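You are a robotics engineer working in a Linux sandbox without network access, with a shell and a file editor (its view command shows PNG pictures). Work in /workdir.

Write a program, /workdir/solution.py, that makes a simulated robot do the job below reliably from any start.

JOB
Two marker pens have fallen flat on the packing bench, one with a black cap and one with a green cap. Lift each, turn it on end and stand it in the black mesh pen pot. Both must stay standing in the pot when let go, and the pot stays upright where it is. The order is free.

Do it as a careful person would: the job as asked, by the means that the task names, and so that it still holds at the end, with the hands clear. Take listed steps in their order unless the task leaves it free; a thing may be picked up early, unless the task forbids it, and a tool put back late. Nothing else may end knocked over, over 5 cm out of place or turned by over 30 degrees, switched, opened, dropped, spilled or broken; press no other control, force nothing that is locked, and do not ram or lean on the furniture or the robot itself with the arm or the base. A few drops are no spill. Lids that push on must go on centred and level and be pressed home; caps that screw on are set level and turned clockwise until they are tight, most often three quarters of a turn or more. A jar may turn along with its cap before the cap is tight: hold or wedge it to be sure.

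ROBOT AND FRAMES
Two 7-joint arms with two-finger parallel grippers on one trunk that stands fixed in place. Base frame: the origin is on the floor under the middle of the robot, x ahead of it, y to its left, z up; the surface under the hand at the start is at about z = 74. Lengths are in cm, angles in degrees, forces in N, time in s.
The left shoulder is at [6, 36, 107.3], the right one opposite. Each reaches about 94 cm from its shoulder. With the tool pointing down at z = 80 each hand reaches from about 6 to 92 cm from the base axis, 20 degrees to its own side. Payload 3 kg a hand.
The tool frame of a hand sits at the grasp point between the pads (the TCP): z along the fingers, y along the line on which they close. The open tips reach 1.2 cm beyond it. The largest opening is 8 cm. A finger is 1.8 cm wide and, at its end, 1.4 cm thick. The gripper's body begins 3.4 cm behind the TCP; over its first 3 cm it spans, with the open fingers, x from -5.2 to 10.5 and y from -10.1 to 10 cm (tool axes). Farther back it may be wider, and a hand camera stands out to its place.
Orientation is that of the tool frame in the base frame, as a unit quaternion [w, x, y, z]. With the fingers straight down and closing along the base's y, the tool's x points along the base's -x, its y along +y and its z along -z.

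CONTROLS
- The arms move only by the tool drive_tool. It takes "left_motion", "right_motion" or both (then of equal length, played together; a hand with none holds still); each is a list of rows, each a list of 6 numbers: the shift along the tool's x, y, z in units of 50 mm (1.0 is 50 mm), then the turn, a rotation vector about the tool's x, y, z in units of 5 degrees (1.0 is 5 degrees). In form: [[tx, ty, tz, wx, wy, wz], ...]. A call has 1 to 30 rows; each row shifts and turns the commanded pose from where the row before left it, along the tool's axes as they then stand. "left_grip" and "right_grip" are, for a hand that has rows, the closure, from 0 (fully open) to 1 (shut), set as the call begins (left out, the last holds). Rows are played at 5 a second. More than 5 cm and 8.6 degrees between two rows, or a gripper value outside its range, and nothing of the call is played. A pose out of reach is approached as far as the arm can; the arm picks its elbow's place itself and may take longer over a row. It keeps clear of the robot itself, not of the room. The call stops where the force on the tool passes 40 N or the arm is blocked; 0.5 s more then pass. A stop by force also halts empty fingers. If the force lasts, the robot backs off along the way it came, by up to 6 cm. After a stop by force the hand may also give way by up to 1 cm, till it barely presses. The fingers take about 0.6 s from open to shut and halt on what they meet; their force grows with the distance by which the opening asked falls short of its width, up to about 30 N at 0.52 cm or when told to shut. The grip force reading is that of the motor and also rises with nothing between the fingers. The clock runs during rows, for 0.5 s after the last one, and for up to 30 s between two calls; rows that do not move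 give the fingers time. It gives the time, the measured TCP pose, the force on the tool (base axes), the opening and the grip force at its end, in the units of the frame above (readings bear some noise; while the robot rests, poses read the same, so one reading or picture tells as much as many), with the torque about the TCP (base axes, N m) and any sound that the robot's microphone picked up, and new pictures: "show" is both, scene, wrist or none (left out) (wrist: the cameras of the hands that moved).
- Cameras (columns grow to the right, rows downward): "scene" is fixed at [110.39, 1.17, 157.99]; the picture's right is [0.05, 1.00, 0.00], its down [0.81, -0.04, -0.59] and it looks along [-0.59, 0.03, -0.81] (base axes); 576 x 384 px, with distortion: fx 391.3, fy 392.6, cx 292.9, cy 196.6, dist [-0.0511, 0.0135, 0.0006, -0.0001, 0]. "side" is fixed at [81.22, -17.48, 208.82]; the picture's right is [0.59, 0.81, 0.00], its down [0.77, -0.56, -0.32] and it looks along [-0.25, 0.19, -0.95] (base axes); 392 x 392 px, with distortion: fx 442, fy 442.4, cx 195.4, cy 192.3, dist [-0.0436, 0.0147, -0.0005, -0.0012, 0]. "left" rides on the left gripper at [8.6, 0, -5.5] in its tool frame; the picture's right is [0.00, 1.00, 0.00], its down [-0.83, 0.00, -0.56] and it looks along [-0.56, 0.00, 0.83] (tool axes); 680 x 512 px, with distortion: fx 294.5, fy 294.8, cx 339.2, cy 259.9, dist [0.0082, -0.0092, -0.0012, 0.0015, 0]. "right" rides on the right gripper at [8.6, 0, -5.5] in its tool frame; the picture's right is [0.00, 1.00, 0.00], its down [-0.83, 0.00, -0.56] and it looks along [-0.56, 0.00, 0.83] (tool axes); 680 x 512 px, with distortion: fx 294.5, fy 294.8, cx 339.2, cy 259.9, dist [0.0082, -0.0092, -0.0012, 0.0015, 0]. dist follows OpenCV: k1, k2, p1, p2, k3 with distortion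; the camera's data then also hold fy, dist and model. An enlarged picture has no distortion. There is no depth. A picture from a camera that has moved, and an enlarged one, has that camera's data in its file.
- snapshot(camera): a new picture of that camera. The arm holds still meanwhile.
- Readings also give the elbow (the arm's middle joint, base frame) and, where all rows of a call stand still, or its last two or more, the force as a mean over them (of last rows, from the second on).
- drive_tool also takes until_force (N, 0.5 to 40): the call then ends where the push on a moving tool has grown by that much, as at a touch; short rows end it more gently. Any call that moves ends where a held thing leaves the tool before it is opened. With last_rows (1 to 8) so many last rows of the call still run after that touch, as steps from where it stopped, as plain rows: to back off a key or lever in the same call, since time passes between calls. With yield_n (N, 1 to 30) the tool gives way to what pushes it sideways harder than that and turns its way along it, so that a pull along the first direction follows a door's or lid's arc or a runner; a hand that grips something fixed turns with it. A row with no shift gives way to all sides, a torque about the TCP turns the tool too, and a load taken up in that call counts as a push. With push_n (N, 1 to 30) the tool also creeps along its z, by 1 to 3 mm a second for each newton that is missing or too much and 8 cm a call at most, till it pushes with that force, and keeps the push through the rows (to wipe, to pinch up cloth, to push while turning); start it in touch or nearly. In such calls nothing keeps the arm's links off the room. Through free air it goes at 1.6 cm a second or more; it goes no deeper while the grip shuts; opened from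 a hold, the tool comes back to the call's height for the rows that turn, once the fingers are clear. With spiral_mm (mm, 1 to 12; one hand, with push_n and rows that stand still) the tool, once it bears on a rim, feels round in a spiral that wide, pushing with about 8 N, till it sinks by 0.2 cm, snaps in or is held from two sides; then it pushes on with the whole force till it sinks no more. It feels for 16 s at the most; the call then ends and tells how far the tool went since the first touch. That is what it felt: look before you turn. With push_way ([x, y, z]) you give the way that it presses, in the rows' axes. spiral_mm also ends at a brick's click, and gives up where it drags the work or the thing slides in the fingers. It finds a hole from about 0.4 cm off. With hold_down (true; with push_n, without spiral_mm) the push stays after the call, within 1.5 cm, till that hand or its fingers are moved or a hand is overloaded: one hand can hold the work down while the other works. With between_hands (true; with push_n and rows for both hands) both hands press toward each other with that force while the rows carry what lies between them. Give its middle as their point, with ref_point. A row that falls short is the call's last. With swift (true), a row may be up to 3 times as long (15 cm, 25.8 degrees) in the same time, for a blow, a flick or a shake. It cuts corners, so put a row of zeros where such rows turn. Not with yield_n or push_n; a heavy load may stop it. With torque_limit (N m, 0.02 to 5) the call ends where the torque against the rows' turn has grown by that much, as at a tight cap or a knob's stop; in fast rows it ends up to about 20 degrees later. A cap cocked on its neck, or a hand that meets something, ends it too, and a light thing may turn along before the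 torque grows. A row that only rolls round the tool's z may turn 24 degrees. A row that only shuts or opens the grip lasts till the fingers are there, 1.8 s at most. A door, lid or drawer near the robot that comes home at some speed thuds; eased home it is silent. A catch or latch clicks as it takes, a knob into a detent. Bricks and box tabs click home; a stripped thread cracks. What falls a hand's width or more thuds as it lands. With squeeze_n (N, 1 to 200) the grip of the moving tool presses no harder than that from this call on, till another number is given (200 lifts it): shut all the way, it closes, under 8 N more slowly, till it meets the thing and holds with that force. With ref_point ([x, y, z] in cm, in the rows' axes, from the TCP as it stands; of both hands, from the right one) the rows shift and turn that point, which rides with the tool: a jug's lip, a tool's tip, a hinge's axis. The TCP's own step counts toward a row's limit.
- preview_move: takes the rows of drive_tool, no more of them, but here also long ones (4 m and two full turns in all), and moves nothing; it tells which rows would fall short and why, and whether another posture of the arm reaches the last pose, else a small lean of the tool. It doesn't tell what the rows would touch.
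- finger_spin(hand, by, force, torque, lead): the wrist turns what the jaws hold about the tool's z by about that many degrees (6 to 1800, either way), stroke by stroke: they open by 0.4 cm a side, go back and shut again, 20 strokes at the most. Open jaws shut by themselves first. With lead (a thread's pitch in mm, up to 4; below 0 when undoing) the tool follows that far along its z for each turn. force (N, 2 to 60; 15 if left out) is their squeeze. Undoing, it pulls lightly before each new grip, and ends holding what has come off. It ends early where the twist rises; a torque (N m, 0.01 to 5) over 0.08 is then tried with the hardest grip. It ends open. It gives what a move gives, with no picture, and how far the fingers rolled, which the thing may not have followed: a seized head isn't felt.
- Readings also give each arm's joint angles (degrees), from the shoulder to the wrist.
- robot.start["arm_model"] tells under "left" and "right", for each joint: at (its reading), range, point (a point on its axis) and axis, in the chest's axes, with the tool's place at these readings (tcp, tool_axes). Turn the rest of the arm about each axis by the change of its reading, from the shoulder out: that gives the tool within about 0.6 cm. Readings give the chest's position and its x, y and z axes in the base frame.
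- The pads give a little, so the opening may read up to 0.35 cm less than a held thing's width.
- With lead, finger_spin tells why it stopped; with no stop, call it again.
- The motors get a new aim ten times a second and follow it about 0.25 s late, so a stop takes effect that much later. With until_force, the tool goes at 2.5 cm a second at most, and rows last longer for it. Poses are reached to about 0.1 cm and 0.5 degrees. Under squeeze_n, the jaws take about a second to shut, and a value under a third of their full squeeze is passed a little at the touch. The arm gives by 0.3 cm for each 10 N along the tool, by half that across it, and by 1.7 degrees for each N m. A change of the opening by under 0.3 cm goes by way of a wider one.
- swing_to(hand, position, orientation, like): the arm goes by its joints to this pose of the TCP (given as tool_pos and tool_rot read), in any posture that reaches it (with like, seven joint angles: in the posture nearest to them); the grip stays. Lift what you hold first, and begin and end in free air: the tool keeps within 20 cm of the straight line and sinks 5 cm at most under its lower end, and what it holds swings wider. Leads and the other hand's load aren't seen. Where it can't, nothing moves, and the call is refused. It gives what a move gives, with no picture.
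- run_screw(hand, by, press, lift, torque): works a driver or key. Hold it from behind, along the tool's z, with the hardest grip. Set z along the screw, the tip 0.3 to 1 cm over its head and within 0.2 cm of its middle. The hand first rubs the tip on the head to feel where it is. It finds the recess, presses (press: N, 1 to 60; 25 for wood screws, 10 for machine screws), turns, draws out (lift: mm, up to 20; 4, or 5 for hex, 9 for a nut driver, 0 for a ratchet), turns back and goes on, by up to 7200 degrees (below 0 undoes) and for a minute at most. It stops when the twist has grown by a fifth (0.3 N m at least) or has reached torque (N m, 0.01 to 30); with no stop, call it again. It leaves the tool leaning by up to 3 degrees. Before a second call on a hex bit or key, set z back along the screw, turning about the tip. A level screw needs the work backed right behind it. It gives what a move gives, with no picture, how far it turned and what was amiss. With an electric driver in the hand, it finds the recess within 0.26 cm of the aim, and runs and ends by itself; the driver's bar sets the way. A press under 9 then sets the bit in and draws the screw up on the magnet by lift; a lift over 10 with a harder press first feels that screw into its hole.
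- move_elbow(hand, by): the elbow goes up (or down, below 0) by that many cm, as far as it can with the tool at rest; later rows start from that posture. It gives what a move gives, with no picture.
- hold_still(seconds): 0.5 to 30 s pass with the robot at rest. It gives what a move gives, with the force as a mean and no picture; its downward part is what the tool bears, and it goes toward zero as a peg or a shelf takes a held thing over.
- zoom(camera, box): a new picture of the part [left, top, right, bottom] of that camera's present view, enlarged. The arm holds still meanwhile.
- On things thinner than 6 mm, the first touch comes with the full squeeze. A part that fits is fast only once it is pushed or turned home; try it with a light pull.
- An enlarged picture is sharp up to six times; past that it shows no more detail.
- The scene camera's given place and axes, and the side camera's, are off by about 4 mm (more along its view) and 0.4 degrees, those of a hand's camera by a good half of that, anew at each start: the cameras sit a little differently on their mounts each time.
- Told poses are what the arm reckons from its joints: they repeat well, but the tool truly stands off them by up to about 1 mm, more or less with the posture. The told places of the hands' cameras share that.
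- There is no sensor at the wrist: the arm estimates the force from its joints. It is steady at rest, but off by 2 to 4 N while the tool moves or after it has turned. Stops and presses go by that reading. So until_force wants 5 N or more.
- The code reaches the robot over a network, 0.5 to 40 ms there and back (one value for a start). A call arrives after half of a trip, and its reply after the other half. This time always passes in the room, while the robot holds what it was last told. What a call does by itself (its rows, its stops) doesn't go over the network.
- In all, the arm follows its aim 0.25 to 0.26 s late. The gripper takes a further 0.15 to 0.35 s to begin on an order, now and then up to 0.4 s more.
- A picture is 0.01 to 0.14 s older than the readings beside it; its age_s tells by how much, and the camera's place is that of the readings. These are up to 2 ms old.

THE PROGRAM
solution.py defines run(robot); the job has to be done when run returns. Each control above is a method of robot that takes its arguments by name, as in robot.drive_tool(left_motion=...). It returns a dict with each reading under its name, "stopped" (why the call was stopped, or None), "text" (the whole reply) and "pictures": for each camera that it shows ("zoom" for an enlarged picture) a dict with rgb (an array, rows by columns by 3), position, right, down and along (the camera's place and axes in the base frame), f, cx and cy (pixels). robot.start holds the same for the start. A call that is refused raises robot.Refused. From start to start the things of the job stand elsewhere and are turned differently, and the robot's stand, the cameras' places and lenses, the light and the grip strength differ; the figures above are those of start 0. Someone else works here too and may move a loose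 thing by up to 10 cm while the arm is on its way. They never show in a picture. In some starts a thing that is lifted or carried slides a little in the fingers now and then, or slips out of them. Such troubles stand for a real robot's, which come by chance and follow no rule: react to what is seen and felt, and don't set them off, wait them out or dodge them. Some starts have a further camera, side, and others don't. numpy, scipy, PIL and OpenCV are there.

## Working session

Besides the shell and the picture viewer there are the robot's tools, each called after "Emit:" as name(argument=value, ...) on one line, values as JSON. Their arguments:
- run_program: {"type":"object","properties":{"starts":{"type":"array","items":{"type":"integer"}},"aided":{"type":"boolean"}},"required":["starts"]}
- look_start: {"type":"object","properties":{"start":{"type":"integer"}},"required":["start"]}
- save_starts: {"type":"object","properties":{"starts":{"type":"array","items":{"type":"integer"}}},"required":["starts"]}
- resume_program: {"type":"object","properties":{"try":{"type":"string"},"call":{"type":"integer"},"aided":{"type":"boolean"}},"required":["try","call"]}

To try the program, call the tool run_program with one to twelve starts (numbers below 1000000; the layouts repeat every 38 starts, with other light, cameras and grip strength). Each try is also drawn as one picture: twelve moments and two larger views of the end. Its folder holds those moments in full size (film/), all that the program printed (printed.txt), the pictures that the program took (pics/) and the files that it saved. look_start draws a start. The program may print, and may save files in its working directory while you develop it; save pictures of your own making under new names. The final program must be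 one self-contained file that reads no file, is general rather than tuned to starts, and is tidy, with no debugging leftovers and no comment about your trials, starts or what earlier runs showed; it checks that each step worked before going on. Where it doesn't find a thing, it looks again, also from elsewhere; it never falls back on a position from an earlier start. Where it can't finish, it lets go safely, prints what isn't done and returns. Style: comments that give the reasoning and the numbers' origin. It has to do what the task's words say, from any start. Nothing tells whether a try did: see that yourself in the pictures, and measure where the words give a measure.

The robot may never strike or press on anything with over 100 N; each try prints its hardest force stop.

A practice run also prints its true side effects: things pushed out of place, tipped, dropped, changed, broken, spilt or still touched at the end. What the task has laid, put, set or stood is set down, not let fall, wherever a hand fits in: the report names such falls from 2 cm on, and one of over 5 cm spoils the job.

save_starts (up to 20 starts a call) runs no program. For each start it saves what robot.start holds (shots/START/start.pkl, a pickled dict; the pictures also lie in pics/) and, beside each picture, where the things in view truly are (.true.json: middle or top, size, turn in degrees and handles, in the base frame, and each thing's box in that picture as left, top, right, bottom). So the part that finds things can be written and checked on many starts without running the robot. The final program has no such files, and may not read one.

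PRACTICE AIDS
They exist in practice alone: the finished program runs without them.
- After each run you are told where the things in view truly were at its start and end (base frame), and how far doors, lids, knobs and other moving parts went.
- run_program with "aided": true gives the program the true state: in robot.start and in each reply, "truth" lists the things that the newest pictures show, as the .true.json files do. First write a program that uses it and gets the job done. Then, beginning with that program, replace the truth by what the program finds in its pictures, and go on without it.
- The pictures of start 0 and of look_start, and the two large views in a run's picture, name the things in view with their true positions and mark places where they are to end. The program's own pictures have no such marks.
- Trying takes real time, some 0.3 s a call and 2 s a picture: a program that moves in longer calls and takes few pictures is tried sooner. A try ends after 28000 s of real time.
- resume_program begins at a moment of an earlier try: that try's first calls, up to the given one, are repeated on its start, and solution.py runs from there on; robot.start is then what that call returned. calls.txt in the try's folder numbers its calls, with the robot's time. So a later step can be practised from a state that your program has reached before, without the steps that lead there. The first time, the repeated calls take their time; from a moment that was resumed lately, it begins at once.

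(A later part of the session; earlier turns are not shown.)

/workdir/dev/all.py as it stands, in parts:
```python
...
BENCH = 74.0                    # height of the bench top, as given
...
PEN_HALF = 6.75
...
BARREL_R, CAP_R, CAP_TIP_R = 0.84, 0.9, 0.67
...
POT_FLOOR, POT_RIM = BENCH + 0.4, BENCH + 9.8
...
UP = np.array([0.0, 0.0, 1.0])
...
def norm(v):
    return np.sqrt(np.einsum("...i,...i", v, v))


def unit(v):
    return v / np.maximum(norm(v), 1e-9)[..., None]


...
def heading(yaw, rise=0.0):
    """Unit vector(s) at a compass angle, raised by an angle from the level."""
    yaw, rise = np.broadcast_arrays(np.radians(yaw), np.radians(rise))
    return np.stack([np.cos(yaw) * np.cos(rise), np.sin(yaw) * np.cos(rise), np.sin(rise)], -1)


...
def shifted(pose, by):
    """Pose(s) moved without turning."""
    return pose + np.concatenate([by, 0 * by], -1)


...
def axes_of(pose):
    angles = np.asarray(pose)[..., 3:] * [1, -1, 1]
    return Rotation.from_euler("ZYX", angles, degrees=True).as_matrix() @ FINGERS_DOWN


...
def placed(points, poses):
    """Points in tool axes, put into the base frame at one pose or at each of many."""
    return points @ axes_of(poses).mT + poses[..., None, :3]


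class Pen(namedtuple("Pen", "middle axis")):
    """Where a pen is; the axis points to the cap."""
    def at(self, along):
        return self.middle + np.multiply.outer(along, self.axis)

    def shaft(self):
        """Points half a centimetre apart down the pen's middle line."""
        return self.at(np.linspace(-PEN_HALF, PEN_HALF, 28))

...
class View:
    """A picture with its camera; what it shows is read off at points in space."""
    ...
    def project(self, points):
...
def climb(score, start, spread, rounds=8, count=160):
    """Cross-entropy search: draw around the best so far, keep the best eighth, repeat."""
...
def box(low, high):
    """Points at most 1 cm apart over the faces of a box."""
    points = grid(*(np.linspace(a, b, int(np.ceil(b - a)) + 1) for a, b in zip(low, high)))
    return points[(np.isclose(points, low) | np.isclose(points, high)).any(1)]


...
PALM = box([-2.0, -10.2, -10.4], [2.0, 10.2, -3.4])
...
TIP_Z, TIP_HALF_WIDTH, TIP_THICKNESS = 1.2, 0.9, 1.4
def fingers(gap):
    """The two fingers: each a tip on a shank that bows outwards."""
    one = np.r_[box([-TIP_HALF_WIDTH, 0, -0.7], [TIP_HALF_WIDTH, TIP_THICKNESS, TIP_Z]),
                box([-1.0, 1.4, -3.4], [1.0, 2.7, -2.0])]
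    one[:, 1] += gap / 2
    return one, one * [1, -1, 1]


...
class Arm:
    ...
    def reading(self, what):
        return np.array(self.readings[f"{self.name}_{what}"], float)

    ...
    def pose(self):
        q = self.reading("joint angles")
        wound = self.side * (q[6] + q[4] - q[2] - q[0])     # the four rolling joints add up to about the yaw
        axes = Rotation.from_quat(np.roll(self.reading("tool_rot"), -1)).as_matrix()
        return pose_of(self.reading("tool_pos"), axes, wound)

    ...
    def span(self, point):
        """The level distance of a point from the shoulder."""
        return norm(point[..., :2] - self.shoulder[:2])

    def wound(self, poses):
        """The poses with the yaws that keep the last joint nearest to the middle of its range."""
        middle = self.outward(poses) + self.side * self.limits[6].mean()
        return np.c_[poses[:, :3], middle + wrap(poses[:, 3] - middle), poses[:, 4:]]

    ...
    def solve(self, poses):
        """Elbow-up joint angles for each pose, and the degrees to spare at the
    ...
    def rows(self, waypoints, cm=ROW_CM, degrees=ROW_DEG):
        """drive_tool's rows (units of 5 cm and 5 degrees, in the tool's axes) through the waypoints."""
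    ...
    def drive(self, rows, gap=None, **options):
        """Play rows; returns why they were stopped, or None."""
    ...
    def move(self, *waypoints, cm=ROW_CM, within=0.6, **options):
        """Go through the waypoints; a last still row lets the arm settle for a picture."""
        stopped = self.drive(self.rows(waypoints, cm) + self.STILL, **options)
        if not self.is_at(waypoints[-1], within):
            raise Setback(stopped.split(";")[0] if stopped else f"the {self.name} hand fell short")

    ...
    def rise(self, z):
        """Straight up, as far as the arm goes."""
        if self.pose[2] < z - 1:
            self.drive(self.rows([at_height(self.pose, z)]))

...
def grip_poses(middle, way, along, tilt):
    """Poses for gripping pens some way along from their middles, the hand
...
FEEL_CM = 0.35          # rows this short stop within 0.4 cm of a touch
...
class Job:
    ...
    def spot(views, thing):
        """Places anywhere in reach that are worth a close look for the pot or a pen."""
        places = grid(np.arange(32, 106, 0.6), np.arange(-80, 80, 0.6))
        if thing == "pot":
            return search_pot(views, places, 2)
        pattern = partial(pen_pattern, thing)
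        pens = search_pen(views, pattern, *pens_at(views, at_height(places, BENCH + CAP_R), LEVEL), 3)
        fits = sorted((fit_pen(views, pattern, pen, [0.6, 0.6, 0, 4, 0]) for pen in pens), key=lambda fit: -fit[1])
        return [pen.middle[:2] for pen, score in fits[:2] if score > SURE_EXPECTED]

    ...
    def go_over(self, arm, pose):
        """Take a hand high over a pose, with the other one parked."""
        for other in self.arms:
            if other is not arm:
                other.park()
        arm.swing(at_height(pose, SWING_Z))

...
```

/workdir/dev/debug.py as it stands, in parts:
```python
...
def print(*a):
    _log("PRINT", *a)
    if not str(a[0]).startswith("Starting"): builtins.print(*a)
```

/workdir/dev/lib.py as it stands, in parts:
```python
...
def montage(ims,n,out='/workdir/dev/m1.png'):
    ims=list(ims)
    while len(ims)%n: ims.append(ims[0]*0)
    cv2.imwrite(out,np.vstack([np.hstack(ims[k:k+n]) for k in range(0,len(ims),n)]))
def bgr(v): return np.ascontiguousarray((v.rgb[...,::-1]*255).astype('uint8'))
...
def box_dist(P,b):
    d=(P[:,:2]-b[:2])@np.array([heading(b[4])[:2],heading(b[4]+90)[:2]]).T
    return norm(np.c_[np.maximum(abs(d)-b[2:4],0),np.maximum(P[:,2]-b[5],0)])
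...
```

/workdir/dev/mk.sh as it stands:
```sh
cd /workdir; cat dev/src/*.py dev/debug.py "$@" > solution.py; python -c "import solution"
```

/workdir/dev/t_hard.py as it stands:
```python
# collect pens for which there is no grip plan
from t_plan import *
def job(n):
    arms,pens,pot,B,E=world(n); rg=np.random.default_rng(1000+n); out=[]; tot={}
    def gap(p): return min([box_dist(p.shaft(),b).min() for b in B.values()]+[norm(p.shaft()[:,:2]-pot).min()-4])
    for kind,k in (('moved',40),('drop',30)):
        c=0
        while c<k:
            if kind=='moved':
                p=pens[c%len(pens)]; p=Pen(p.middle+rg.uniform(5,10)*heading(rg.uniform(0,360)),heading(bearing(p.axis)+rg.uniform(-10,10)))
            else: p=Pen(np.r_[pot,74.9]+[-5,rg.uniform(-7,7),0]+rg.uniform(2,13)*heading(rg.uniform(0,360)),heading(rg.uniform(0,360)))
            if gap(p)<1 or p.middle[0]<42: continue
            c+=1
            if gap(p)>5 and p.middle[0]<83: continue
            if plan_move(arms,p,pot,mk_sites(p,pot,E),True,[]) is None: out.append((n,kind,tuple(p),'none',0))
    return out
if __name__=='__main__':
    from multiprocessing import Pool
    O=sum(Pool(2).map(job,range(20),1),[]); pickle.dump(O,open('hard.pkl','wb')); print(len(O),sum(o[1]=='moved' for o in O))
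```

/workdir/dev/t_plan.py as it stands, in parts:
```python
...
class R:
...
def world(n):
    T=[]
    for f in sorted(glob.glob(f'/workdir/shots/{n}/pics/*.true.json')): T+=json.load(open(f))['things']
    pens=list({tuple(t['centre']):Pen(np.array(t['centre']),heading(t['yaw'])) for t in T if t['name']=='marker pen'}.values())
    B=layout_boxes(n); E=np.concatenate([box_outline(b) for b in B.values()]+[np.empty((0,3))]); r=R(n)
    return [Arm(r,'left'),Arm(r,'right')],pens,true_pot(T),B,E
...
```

View /workdir/dev/m1.png

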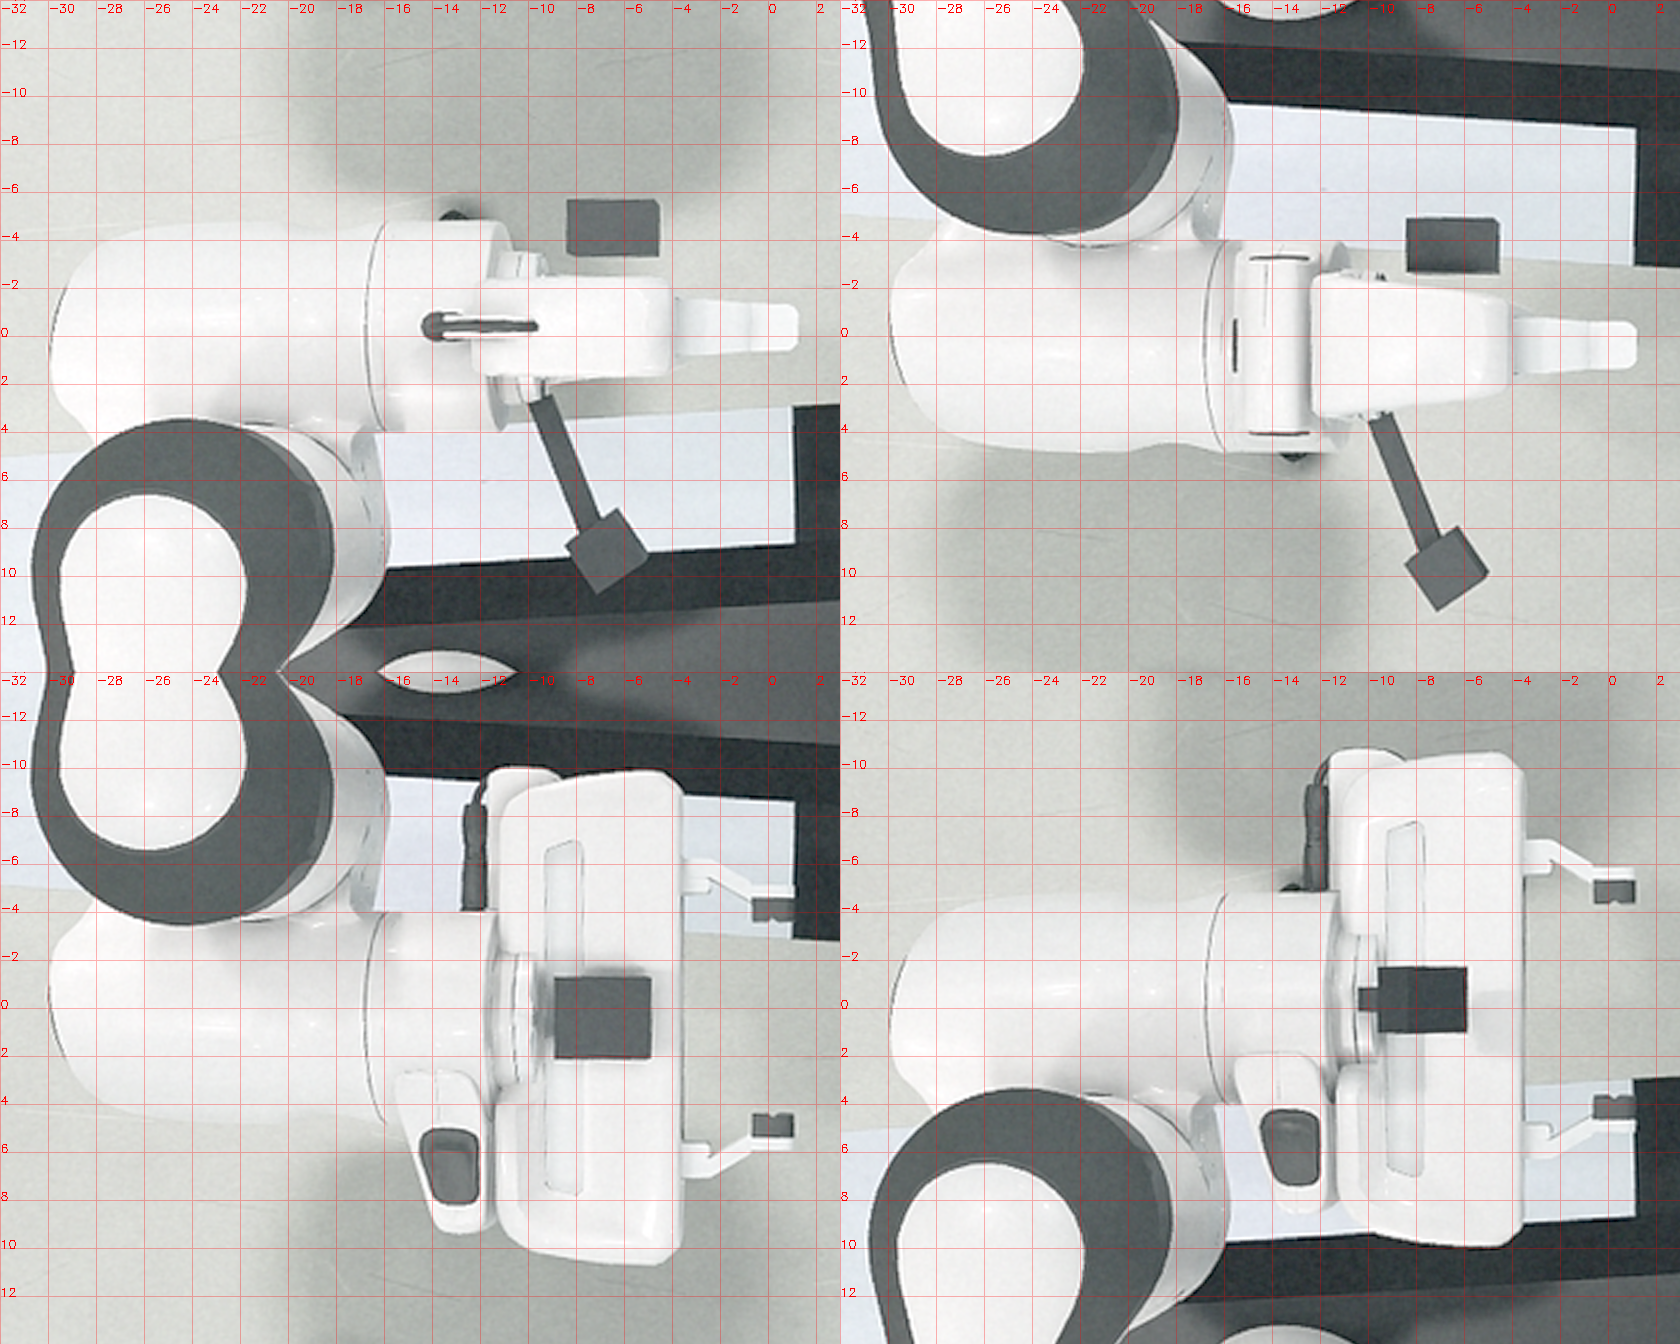

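```bash
cd /workdir/dev; cat > t_hard2.py <<'EOF'
import os; os.environ['OMP_NUM_THREADS']=os.environ['OPENBLAS_NUM_THREADS']='1'
from t_hard import *
if __name__=='__main__':
    from multiprocessing import Pool
    from collections import Counter
    O=sum(Pool(2).map(job,range(20,32),1),[]); O+=[(30,'start',(np.array([88.4,-3.6,74.9]),heading(-12.)),'none',0),(24,'seen',(np.array([96.2,-25.3,74.9]),heading(37.)),'none',0)]
    O=pickle.load(open('hard.pkl','rb'))+O
    pickle.dump(O,open('hard2.pkl','wb')); print(len(O),sorted(Counter((o[1],o[0]) for o in O).items()))
EOF
time python t_hard2.py; python - <<'EOF'
import sys; sys.path.insert(0,'/workdir/dev')
from t_plan import *
arms=world(0)[0]
for a in arms: print(a.name,a.rest); print(np.c_[a.joint_points,a.joint_axes,a.limits]); print(a.rest_tcp)
EOF
```

```text
109 [(('drop', 1), 5), (('drop', 3), 1), (('drop', 5), 2), (('drop', 9), 4), (('drop', 12), 2), (('drop', 13), 8), (('drop', 14), 5), (('drop', 15), 2), (('drop', 17), 2), (('drop', 19), 2), (('drop', 21), 5), (('drop', 22), 7), (('drop', 24), 1), (('drop', 25), 1), (('drop', 26), 1), (('drop', 27), 4), (('drop', 30), 1), (('drop', 31), 1), (('moved', 1), 1), (('moved', 6), 4), (('moved', 19), 1), (('moved', 22), 1), (('moved', 24), 9), (('moved', 26), 1), (('moved', 27), 7), (('moved', 29), 9), (('moved', 30), 18), (('moved', 31), 2), (('seen', 24), 1), (('start', 30), 1)]
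left [  6.26  -4.17   4.37 135.52   0.41  48.64  10.28]
[[   6.     35.98  107.3     0.      0.     -1.   -164.    164.  ]
 [   6.     35.98  107.3     0.11    0.99    0.    -99.     99.  ]
 [   3.72   36.23  138.82    0.07   -0.01   -1.   -164.    164.  ]
 [  11.8    34.71  139.41    0.18    0.98    0.01    6.    174.  ]
 [  45.51   28.49  120.23   -0.74    0.13    0.66 -164.    164.  ]
 [  45.51   28.49  120.23    0.18    0.98    0.    -33.    179.  ]
 [  54.17   26.91  109.53   -0.     -0.      1.   -209.    119.  ]]
[54.16 26.92 99.52]
right [ 12.14  -0.93   5.26 127.59   0.13  53.27  17.34]
[[   5.98  -36.02  107.3     0.      0.      1.   -164.    164.  ]
 [   5.98  -36.02  107.3    -0.21    0.98    0.    -99.     99.  ]
 [   5.48  -36.13  138.9    -0.02   -0.      1.   -164.    164.  ]
 [  13.35  -33.66  139.03   -0.3     0.95   -0.      6.    174.  ]
 [  47.46  -23.01  122.72    0.77    0.24   -0.6  -164.    164.  ]
 [  47.46  -23.01  122.72   -0.3     0.95    0.    -33.    179.  ]
 [  55.87  -20.39  112.03    0.      0.     -1.   -209.    119.  ]]
[ 55.89 -20.36 102.04]
real	7m4.286s
user	13m32.082s
sys	0m1.978s
```

```bash
cd /workdir/dev; cat > t_wrist.py <<'EOF'
from t_plan import *
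ims=[]
for n,cam in ((30,'side'),(0,'side'),(0,'scene'),(24,'side'),(22,'scene'),(27,'side')):
    arms=world(n)[0]; v=View(R(n).start['pictures'][cam]); im=cv2.resize(bgr(v),None,fx=2,fy=2,interpolation=cv2.INTER_CUBIC)
    for a in arms:
        p,ax=a.joint_points[5],a.joint_axes[5]; ring=5.0*heading(np.arange(0,360,15))[:,:2]@np.linalg.svd(ax[None])[2][1:]
        for s,c in ((-5.6,(255,0,0)),(12,(0,0,255))): cv2.polylines(im,[(v.project(p+s*ax+ring)*2).astype('i')],True,c,1)
    ims.append(cv2.resize(im,(520,int(520*im.shape[0]/im.shape[1]))))
ims=[np.pad(i,((0,520-len(i)),(0,0),(0,0))) for i in ims]
montage(ims,3)
EOF
python t_wrist.py
```

```text
(no output)
```

View /workdir/dev/m1.png

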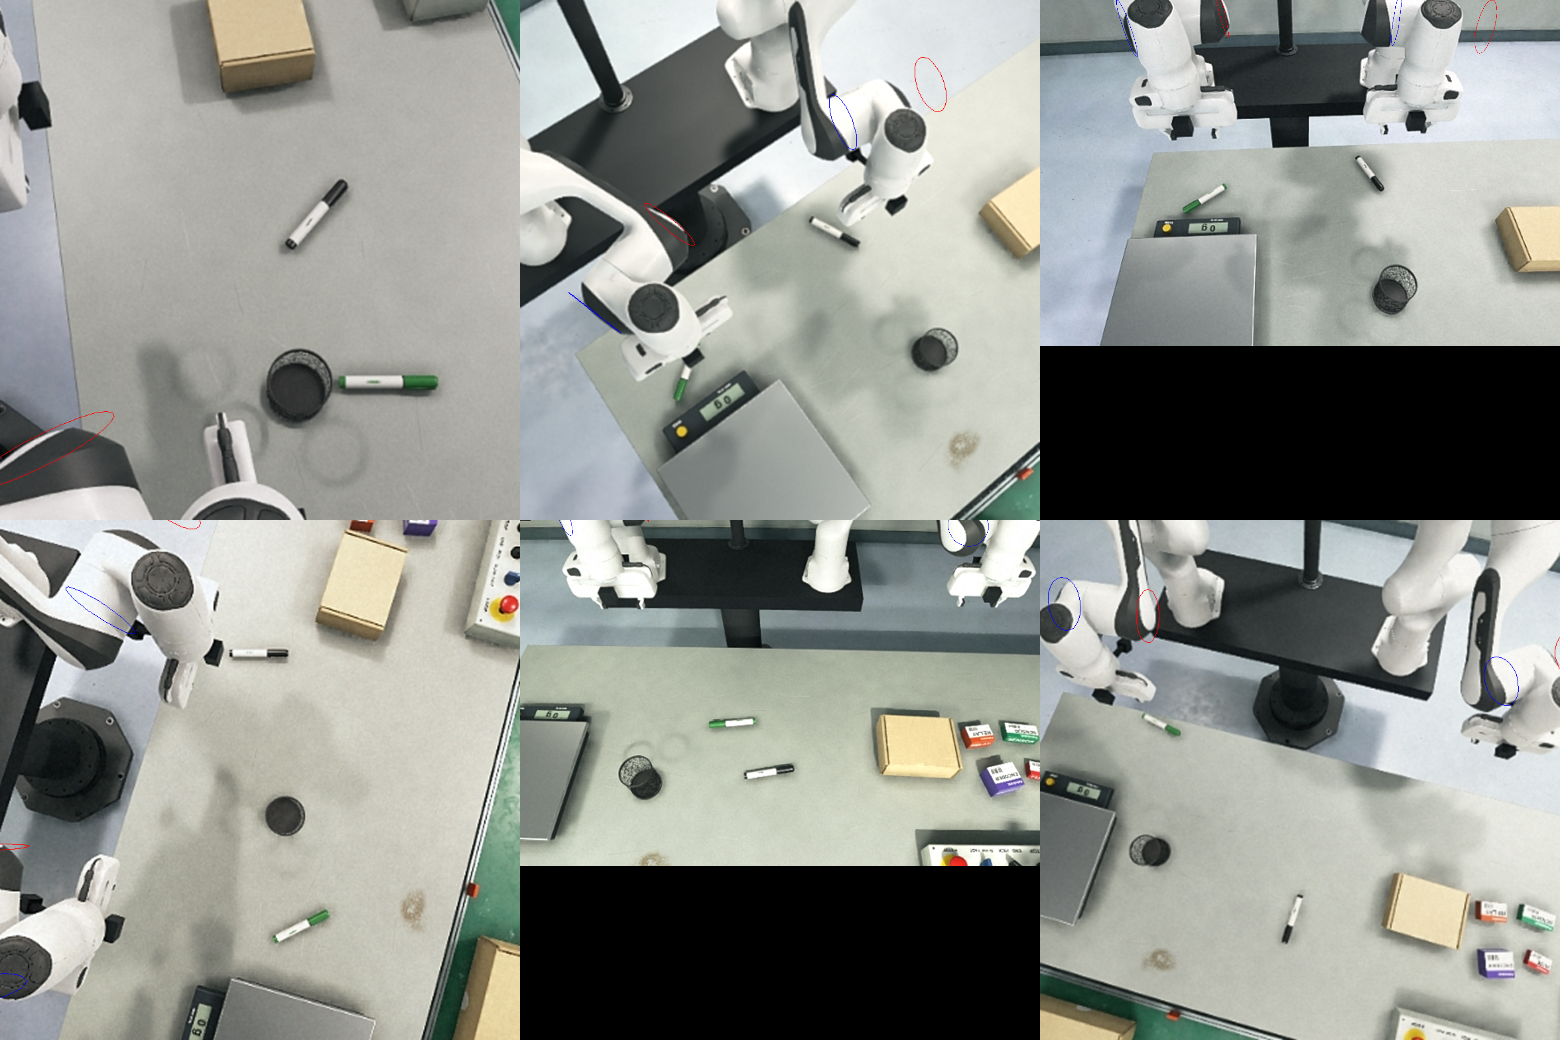

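```bash
cd /workdir/dev; cat > t_brute.py <<'EOF'
import os; os.environ['OMP_NUM_THREADS']=os.environ['OPENBLAS_NUM_THREADS']='1'
from t_plan import *
from scipy.ndimage import map_coordinates
ring=4.5*heading(np.arange(0,360,15))
H2=np.concatenate([PALM,box([-5.3,-1.6,-8.3],[-3.0,1.6,-4.5]),*[ring-z*UP for z in range(11,18)],box([-1.3]*3,[1.3]*3)@Rotation.from_euler("y",34,degrees=True).as_matrix()+[9.3,0,-6.6],np.linspace([2.5,0,-9.0],[8.0,0,-6.7],7)])
H2=H2[~((abs(H2[:,0])<1.9)&(abs(H2[:,1])<10.1)&(H2[:,2]>-10.5))].astype('f')
def dist(P,pot,B):
    sh=P.shape[:-1]; P=P.reshape(-1,3)
    r=norm(P[:,:2]-pot)-4; h=P[:,2]-POT_RIM; d=np.hypot(np.maximum(r,0),np.maximum(h,0))+np.minimum(np.maximum(r,h),0)
    for b in B.values():
        q=np.c_[abs(P[:,:2]-b[:2])-b[2:4],P[:,2]-b[5]]; d=np.minimum(d,norm(np.maximum(q,0))+np.minimum(q.max(1),0))
    return d.reshape(sh)
def wrist(arm,poses):
    z=axes_of(poses)[...,2]; c=poses[:,:3]-20.7*z; v=arm.shoulder-c; rad=unit(v-(v*z).sum(1,keepdims=True)*z); W=c+8.8*rad
    ax=np.cross(z,rad)
    return 71.85-norm(W-arm.shoulder),W[:,None]-arm.side*np.array([-1.5,1,3.5,6,8.5])[:,None]*ax[:,None]
def margin(x,arm,pen,end,pot,B):
    along,tilt,skew,aside,roll=x.T
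    sq=grip_poses(pen.middle,np.tile(end*pen.axis,(len(x),1)),along,tilt); P=sq+skew[:,None]*[0,0,0,1,0,0]
    width=2*(CAP_R+TIP_HALF_WIDTH*abs(np.sin(np.radians(skew))))/np.cos(np.radians(np.clip(skew,-80,80)))
    gap=width+1+2*abs(aside); P[:,:3]+=aside[:,None]*heading(P[:,3]+90); P[:,5]=roll
    F=np.concatenate(fingers(0.)); F=F+np.sign(np.arange(len(F))[::-1]-len(F)/2+.5)[:,None]*gap[:,None,None]/2*[0,1,0]
    Fp=placed(F,P); lift=BENCH+.2-Fp[...,2].min(1); P[:,2]+=lift; Fp[...,2]+=lift[:,None]
    hi=np.maximum(*[f.min(1) for f in np.split(Fp[...,2],2,1)])-BENCH
    Hp=placed(H2,P); reach,W=wrist(arm,P)
    m=[reach*3+.25,dist(Hp,pot,B).min(1),dist(Fp,pot,B).min(1),dist(W,pot,B).min(1)-5.3,Hp[...,2].min(1)-BENCH]
    hard=np.min([8-gap,PEN_HALF-abs(along)-.5-width/2*abs(np.sin(np.radians(skew))),(58-abs(skew))/10,(0.9-hi)*3],0)
    return np.minimum(np.min(m,0),1)+3*np.minimum(hard,0),P
def job(c):
    n,kind,p,*_=c; arms,pens,pot,B,E=world(n); pen=Pen(*p); out=[]; B={k:b for k,b in B.items() if box_dist(pen.shaft(),b).min()<25}
    for fam in ([1,1,1,0,0],[1,1,1,1,0],[1,1,1,1,1]):
        best=(-9,None)
        for arm in arms:
            if arm.span(pen.shaft()).min()>90: continue
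            for end in (1,-1):
                sc=np.array([6,42,58,2.6,20])*fam; X=np.random.default_rng(0).uniform(-1,1,(1200,5))*sc
                f=lambda x:margin(x*fam,arm,pen,end,pot,B)[0]; s=f(X)
                for k in (X[:,2]<0,X[:,2]>0):
                    x=climb(f,X[k][s[k].argmax()],sc*.2+1e-6,rounds=10,count=80)*fam; m,P=margin(x[None],arm,pen,end,pot,B)
                    if m[0]>best[0]: best=(m[0],x,arm.name,P[0],arm.solve(arm.wound(P))[1][0])
        out.append(best)
    return out,min(a.span(pen.shaft()).min() for a in arms)
if __name__=='__main__':
    from multiprocessing import Pool
    C=pickle.load(open('hard2.pkl','rb'))
    if len(sys.argv)>1: C=C[-2:]
    O=Pool(2).map(job,C,1); pickle.dump(O,open('brute.pkl','wb'))
    for c,o in list(zip(C,O))[-2:]: print(c[:2],*o[0],sep='\n   ')
    for kind in('moved','drop'):
        M=np.array([[b[0] for b in o[0]]+[o[1]] for c,o in zip(C,O) if c[1]==kind])
        if len(M): print(kind,len(M),'in reach',(M[:,3]<88.5).sum(),[(t,(M[:,:3]>t).sum(0)) for t in(.5,.25,0,-.5)])
EOF
time python t_brute.py 1
```

```text
(30, 'start')
   (np.float64(-0.15091855742589733), array([ -1.59, -27.41,  33.4 ,   0.  ,   0.  ]), 'right', array([86.84, -3.27, 75.68, 21.4 , 27.41,  0.  ]), np.float64(-1.0))
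   (np.float64(0.25522325090071263), array([ 0.48, 32.8 , 25.37,  2.07, -0.  ]), 'right', array([ 88.41,  -5.51,  75.7 , 193.37, -32.8 ,  -0.  ]), np.float64(2.460797594143223))
   (np.float64(0.7810002475639181), array([ 1.56, 25.93, 21.36,  2.17, -4.68]), 'right', array([ 87.23,  -5.42,  76.06, 189.36, -25.93,  -4.68]), np.float64(6.594834470497425))
(24, 'seen')
   (np.float64(-1.801608253329647), array([  5.89,  18.84, -17.11,   0.  ,   0.  ]), 'right', array([  91.5 ,  -28.84,   75.63, -160.11,  -18.84,    0.  ]), np.float64(-1.0))
   (np.float64(-1.3695518939810114), array([ -1.47, -39.02,  -0.17,   2.59,  -0.  ]), 'right', array([ 93.47, -24.11,  75.7 ,  36.83,  39.02,  -0.  ]), np.float64(-1.0))
   (np.float64(-0.5090426158132288), array([ 4.86, 21.58,  1.58, -0.03, 10.01]), 'right', array([  92.3 ,  -28.2 ,   76.09, -141.42,  -21.58,   10.01]), np.float64(-1.0))
real	0m4.199s
user	0m5.120s
sys	0m0.489s
```

```bash
cd /workdir/dev; sed -i 's/(1200,5)/(3000,5)/; s/rounds=10,count=80/rounds=16,count=120/' t_brute.py; time python t_brute.py
```

```text
(30, 'start')
   (np.float64(-0.14846137723490838), array([ -1.59, -27.4 ,  33.39,   0.  ,  -0.  ]), 'right', array([86.84, -3.27, 75.68, 21.39, 27.4 , -0.  ]), np.float64(-1.0))
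   (np.float64(0.30954393732513097), array([ 2.24, 24.12, 25.57,  2.07,  0.  ]), 'right', array([ 86.69,  -5.15,  75.66, 193.57, -24.12,   0.  ]), np.float64(2.9495978037430888))
   (np.float64(0.7917902598686908), array([ 1.15, 28.  , 21.76,  2.17, -4.77]), 'right', array([ 87.65,  -5.5 ,  76.07, 189.76, -28.  ,  -4.77]), np.float64(6.639729575548692))
(24, 'seen')
   (np.float64(-1.8011000926908736), array([  5.87,  18.83, -17.95,  -0.  ,   0.  ]), 'right', array([  91.51,  -28.83,   75.63, -160.95,  -18.83,    0.  ]), np.float64(-1.0))
   (np.float64(-1.3577740880837936), array([ 1.47, 38.94, -0.  , -2.6 ,  0.  ]), 'right', array([  93.46,  -24.11,   75.7 , -143.  ,  -38.94,    0.  ]), np.float64(-1.0))
   (np.float64(-0.5098600619669327), array([ 5.29, 19.37,  0.22, -0.31,  8.85]), 'right', array([  91.79,  -28.24,   76.07, -142.78,  -19.37,    8.85]), np.float64(-1.0))
moved 53 in reach 40 [(0.5, array([18, 26, 31])), (0.25, array([22, 29, 32])), (0, array([25, 31, 34])), (-0.5, array([31, 36, 38]))]
drop 54 in reach 47 [(0.5, array([21, 24, 28])), (0.25, array([25, 28, 32])), (0, array([26, 28, 34])), (-0.5, array([30, 35, 38]))]
real	5m23.742s
user	9m36.431s
sys	0m45.270s
```

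```bash
cd /workdir/dev; cat > t_brute2.py <<'EOF'
import t_brute as tb
from t_brute import *
palm=box([-4.0,-20.4,-26],[4.0,20.4,-6.8])/2; palm=palm[(abs(palm[:,0])>1.9)|(abs(palm[:,1])>10.1)]; palm=palm[np.round((palm[:,1]+10.2)/20.4*41)%2==0]
palm[:,0]*=1-0.06*(palm[:,2]+3.4)
tb.H2=H=np.concatenate([palm,H2[(abs(H2[:,0])>2.01)|(H2[:,2]<-10.5)]]).astype('f')
def press(x,arm,pen,f,pot,B,off):
    along,yaw,pitch,roll=x.T; P=np.c_[0*x[:,:3],yaw,pitch,roll]; F=fingers(8.)
    T=placed(F[f],P); w=np.exp(-(T[...,2]-T[...,2].min(1,keepdims=True))/.08); sole=(T*w[...,None]).sum(1)/w.sum(1)[:,None]
    P[:,:3]=pen.at(along)+(CAP_R-.1)*UP-sole+off*np.cross(UP,pen.axis)
    Fp=placed(np.concatenate(F),P); Hp=placed(H,P); reach,W=wrist(arm,P)
    m=[reach*3+.25,dist(Hp,pot,B).min(1),dist(Fp,pot,B).min(1),dist(W,pot,B).min(1)-5.3,Hp[...,2].min(1)-BENCH,Fp[...,2].min(1)-BENCH+1]
    return np.minimum(np.min(m,0),2)+3*np.minimum(6-abs(along),0),P
arms,pens,pot,B,E=world(30); B={}
arm=arms[1]
for d in (0,1,2,3,4,6):
    pen=Pen(np.array([88.4,-3.6,74.9])+d*heading(-102.),heading(-12.)); print('d',d)
    for fam in ([1,1,1,0,0],[1,1,1,1,0]):
        best=(-9,)
        for end in (1,-1):
            sc=np.array([6,42,58,2.6,20])*fam; X=np.random.default_rng(0).uniform(-1,1,(3000,5))*sc
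            f=lambda x:margin(x*fam,arm,pen,end,pot,B)[0]; s=f(X)
            for k in np.argsort(-s)[:2]:
                x=climb(f,X[k],sc*.2+1e-6,rounds=16,count=120)*fam; m,P=margin(x[None],arm,pen,end,pot,B)
                if m[0]>best[0]: best=(m[0],x,P[0])
        print('  grip',fam,*best)
    if d<2:
      for fam in ([1,1,1,0],[1,1,1,1]):
        for fi in (0,1):
            best=(-9,); sc=np.array([6,180,42,40])*fam; X=np.random.default_rng(0).uniform(-1,1,(6000,4))*sc
            f=lambda x:press(x*fam,arm,pen,fi,pot,B,.5)[0]; s=f(X)
            for k in np.argsort(-s)[:4]:
                x=climb(f,X[k],sc*.1+1e-6,rounds=16,count=120)*fam; m,P=press(x[None],arm,pen,fi,pot,B,.5)
                if m[0]>best[0]: best=(m[0],x,P[0])
            print('  press',fam,fi,*best)
EOF
time python t_brute2.py
```

```text
d 0
  grip [1, 1, 1, 0, 0] -0.4743484612066311 [ 1.4  27.79 29.63  0.    0.  ] [ 87.03  -3.31  75.68 197.63 -27.79   0.  ]
  grip [1, 1, 1, 1, 0] 0.057635784299798765 [ 1.54 25.96 18.74  2.24 -0.  ] [ 87.16  -5.51  75.67 186.74 -25.96  -0.  ]
  press [1, 1, 1, 0] 0 1.2455582840072592 [-0.74  4.7  28.74  0.  ] [88.37 -7.62 77.18  4.7  28.74  0.  ]
  press [1, 1, 1, 0] 1 1.4685881690947045 [  -0.48 -180.76  -29.07    0.  ] [  88.18   -7.71   77.18 -180.76  -29.07    0.  ]
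  press [1, 1, 1, 1] 0 1.36954344256709 [-0.54  1.77 29.41  9.1 ] [88.63 -7.36 76.59  1.77 29.41  9.1 ]
  press [1, 1, 1, 1] 1 1.6964882754784183 [ -0.41 175.69 -28.35  -6.72] [ 88.23  -7.49  76.73 175.69 -28.35  -6.72]
d 1
  grip [1, 1, 1, 0, 0] -0.24526194223082154 [ 0.87 28.07 23.05  0.   -0.  ] [ 87.34  -4.4   75.68 191.05 -28.07  -0.  ]
  grip [1, 1, 1, 1, 0] 0.3690415819577453 [ 0.6  27.52 14.19  2.34 -0.  ] [ 87.69  -6.8   75.68 182.19 -27.52  -0.  ]
  press [1, 1, 1, 0] 0 1.6353344529297353 [-0.48  1.64 27.13  0.  ] [88.21 -8.68 77.18  1.64 27.13  0.  ]
  press [1, 1, 1, 0] 1 1.9001852771737924 [ -0.08 175.44 -28.16  -0.  ] [ 88.07  -8.78  77.18 175.44 -28.16  -0.  ]
  press [1, 1, 1, 1] 0 1.7752349223918378 [-0.12 -0.23 28.34  6.17] [88.6  -8.52 76.76 -0.23 28.34  6.17]
  press [1, 1, 1, 1] 1 2.0 [ -0.32 174.47 -26.65  -3.91] [ 87.94  -8.57  76.9  174.47 -26.65  -3.91]
d 2
  grip [1, 1, 1, 0, 0] 0.023466679407027513 [ 0.82 26.2  19.22 -0.    0.  ] [ 87.19  -5.39  75.67 187.22 -26.2    0.  ]
  grip [1, 1, 1, 1, 0] 0.7859636293049632 [ 0.5  25.57  9.79  2.43  0.  ] [ 87.41  -7.88  75.67 177.79 -25.57   0.  ]
d 3
  grip [1, 1, 1, 0, 0] 0.289781898965062 [ 0.84 24.27 15.25  0.    0.  ] [ 86.95  -6.36  75.66 183.25 -24.27   0.  ]
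  grip [1, 1, 1, 1, 0] 1.0 [ -0.05 -25.36   9.75  -2.4    0.  ] [87.64 -8.92 75.67 -2.25 25.36  0.  ]
d 4
  grip [1, 1, 1, 0, 0] 0.6309779044861673 [ 0.06 26.24 11.33  0.   -0.  ] [ 87.51  -7.5   75.67 179.33 -26.24  -0.  ]
  grip [1, 1, 1, 1, 0] 1.0 [ -0.06 -24.76   7.45  -2.06   0.  ] [87.35 -9.55 75.67 -4.55 24.76  0.  ]
d 6
  grip [1, 1, 1, 0, 0] 1.0 [  0.23 -23.68   9.91   0.     0.  ] [87.38 -9.52 75.66 -2.09 23.68  0.  ]
  grip [1, 1, 1, 1, 0] 1.0 [ -0.57 -20.34   3.41  -1.77  -0.  ] [ 86.33 -11.1   75.64  -8.59  20.34  -0.  ]
real	0m20.788s
user	0m18.673s
sys	0m1.921s
```

```bash
cd /workdir; cat > dev/x_roll.py <<'EOF'

def _run(robot):
    job=Job(robot); arm=job.arms[1]
    def rep(tag):
        t=robot.snapshot(camera='right')['truth']
        print(tag,arm.pose[:3],arm.reading('force'),[(x['centre'],x['yaw'],x['tilt']) for x in t if x['name'] in('marker pen','pen pot') and x['centre'][1]<10])
        return [x for x in t if x['name']=='marker pen' and x['centre'][1]<10][0]
    P0=np.array([88.37,-7.62,77.28,4.7,28.74,0]); P=P0
    job.go_over(arm,P)
    for k in range(3):
        arm.move(shifted(P,3*UP),gap=8.0); t=rep('over')
        P=shifted(P0,np.r_[np.array(t['centre'][:2])-[88.4,-3.6],0])
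        arm.drive(arm.rows([shifted(P,2*UP),shifted(P,-.4*UP)],cm=FEEL_CM),until_force=20); rep('pressed')
        for s in (1,2,3,4):
            print(arm.drive(arm.rows([shifted(P,-.4*UP+s*heading(-102.))],cm=FEEL_CM),until_force=20) or '',end='') if 0 else arm.drive(arm.rows([shifted(P,-.4*UP+s*heading(-102.))],cm=FEEL_CM),until_force=20); rep(s)
        arm.rise(81)
EOF
sh dev/mk.sh dev/x_roll.py
```

```text
(no output)
```

Emit:
run_program(starts=[30], aided=true)

```text
start 30: the program ran to its end; ended at 36 s after 41 calls; force stops 0; side effects: none; picture: runs/026_start30/film.png
truly, at the start (base frame, cm): marker pen middle [85.0, 23.1, 74.9], turned 38.0 degrees; pot of pens top [75.7, -2.1, 74.4], turned 83.0 degrees; marker pen middle [88.4, -3.6, 74.9], turned -12.0 degrees; pen pot middle [75.7, -2.1, 78.9], turned 83.0 degrees
truly, at the end (base frame, cm): marker pen middle [85.0, 23.1, 74.9], turned 38.0 degrees; pot of pens top [75.7, -2.1, 74.4], turned 83.0 degrees; marker pen middle [87.1, -8.3, 74.8], turned -11.0 degrees; pen pot middle [75.7, -2.1, 78.9], turned 83.0 degrees; parcel scale middle [91.8, -49.5, 77.0], turned -90.0 degrees
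over [88.43 -7.54 80.22] [ 1.8 -0.9 -0.1] [([88.4, -3.6, 74.9], -12.0, 0), ([75.7, -2.1, 78.9], 83.0, 0)]
pressed [88.42 -7.66 77.11] [-1.2 -0.6  4.5] [([88.4, -3.6, 74.9], -12.0, 0), ([75.7, -2.1, 78.9], 83.0, 0)]
1 [88.2  -8.51 77.09] [-0.2 -0.7  1.8] [([88.3, -4.0, 74.8], -12.0, 29), ([75.7, -2.1, 78.9], 83.0, 0)]
2 [88.   -9.38 77.06] [1.  2.5 6.8] [([88.2, -4.4, 74.8], -12.0, 59), ([75.7, -2.1, 78.9], 83.0, 0)]
3 [ 87.7  -10.74  77.07] [-3.5 -3.4 10.1] [([88.0, -5.1, 74.9], -13.0, 104), ([75.7, -2.1, 78.9], 83.0, 0)]
4 [ 87.41 -11.62  76.12] [0.2 0.1 0.4] [([88.1, -5.0, 74.8], -12.0, 145), ([75.7, -2.1, 78.9], 83.0, 0)]
over [88.28 -7.59 80.36] [0.  0.6 0.8] [([88.1, -5.0, 74.8], -12.0, 145), ([75.7, -2.1, 78.9], 83.0, 0)]
pressed [88.16 -9.02 77.08] [-0.4 -1.9  2.9] [([88.1, -5.0, 74.8], -12.0, 145), ([75.7, -2.1, 78.9], 83.0, 0)]
1 [87.96 -9.96 77.09] [-2.4  2.8  4.5] [([88.0, -5.4, 74.8], -12.0, 177), ([75.7, -2.1, 78.9], 83.0, 0)]
2 [ 87.74 -11.02  77.1 ] [-0.4  0.3  9.1] [([87.9, -6.0, 74.9], -12.0, 146), ([75.7, -2.1, 78.9], 83.0, 0)]
3 [ 87.45 -12.    77.06] [-0.8 -4.6 10.6] [([87.8, -6.5, 75.0], -13.0, 112), ([75.7, -2.1, 78.9], 83.0, 0)]
4 [ 87.08 -12.93  76.1 ] [-0.1  0.2  1.3] [([87.6, -6.8, 74.9], -12.0, 18), ([75.7, -2.1, 78.9], 83.0, 0)]
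over [88.03 -9.   80.35] [ 1.  -0.4 -0.6] [([87.6, -6.8, 74.9], -12.0, 18), ([75.7, -2.1, 78.9], 83.0, 0)]
pressed [ 87.68 -10.74  77.09] [0.2 0.5 4.2] [([87.6, -6.7, 74.9], -12.0, 20), ([75.7, -2.1, 78.9], 83.0, 0)]
1 [ 87.46 -11.84  77.08] [ 0.7 -0.5  3.9] [([87.5, -7.3, 74.8], -12.0, 18), ([75.7, -2.1, 78.9], 83.0, 0)]
2 [ 87.24 -12.73  77.1 ] [2.3 1.3 6.3] [([87.3, -7.8, 74.8], -12.0, 49), ([75.7, -2.1, 78.9], 83.0, 0)]
3 [ 86.97 -13.79  77.13] [-1.2 -3.8 10.9] [([87.2, -8.2, 74.9], -13.0, 85), ([75.7, -2.1, 78.9], 83.0, 0)]
4 [ 86.5  -14.7   76.05] [1.1 1.1 0. ] [([87.1, -8.3, 74.8], -11.0, 162), ([75.7, -2.1, 78.9], 83.0, 0)]
```

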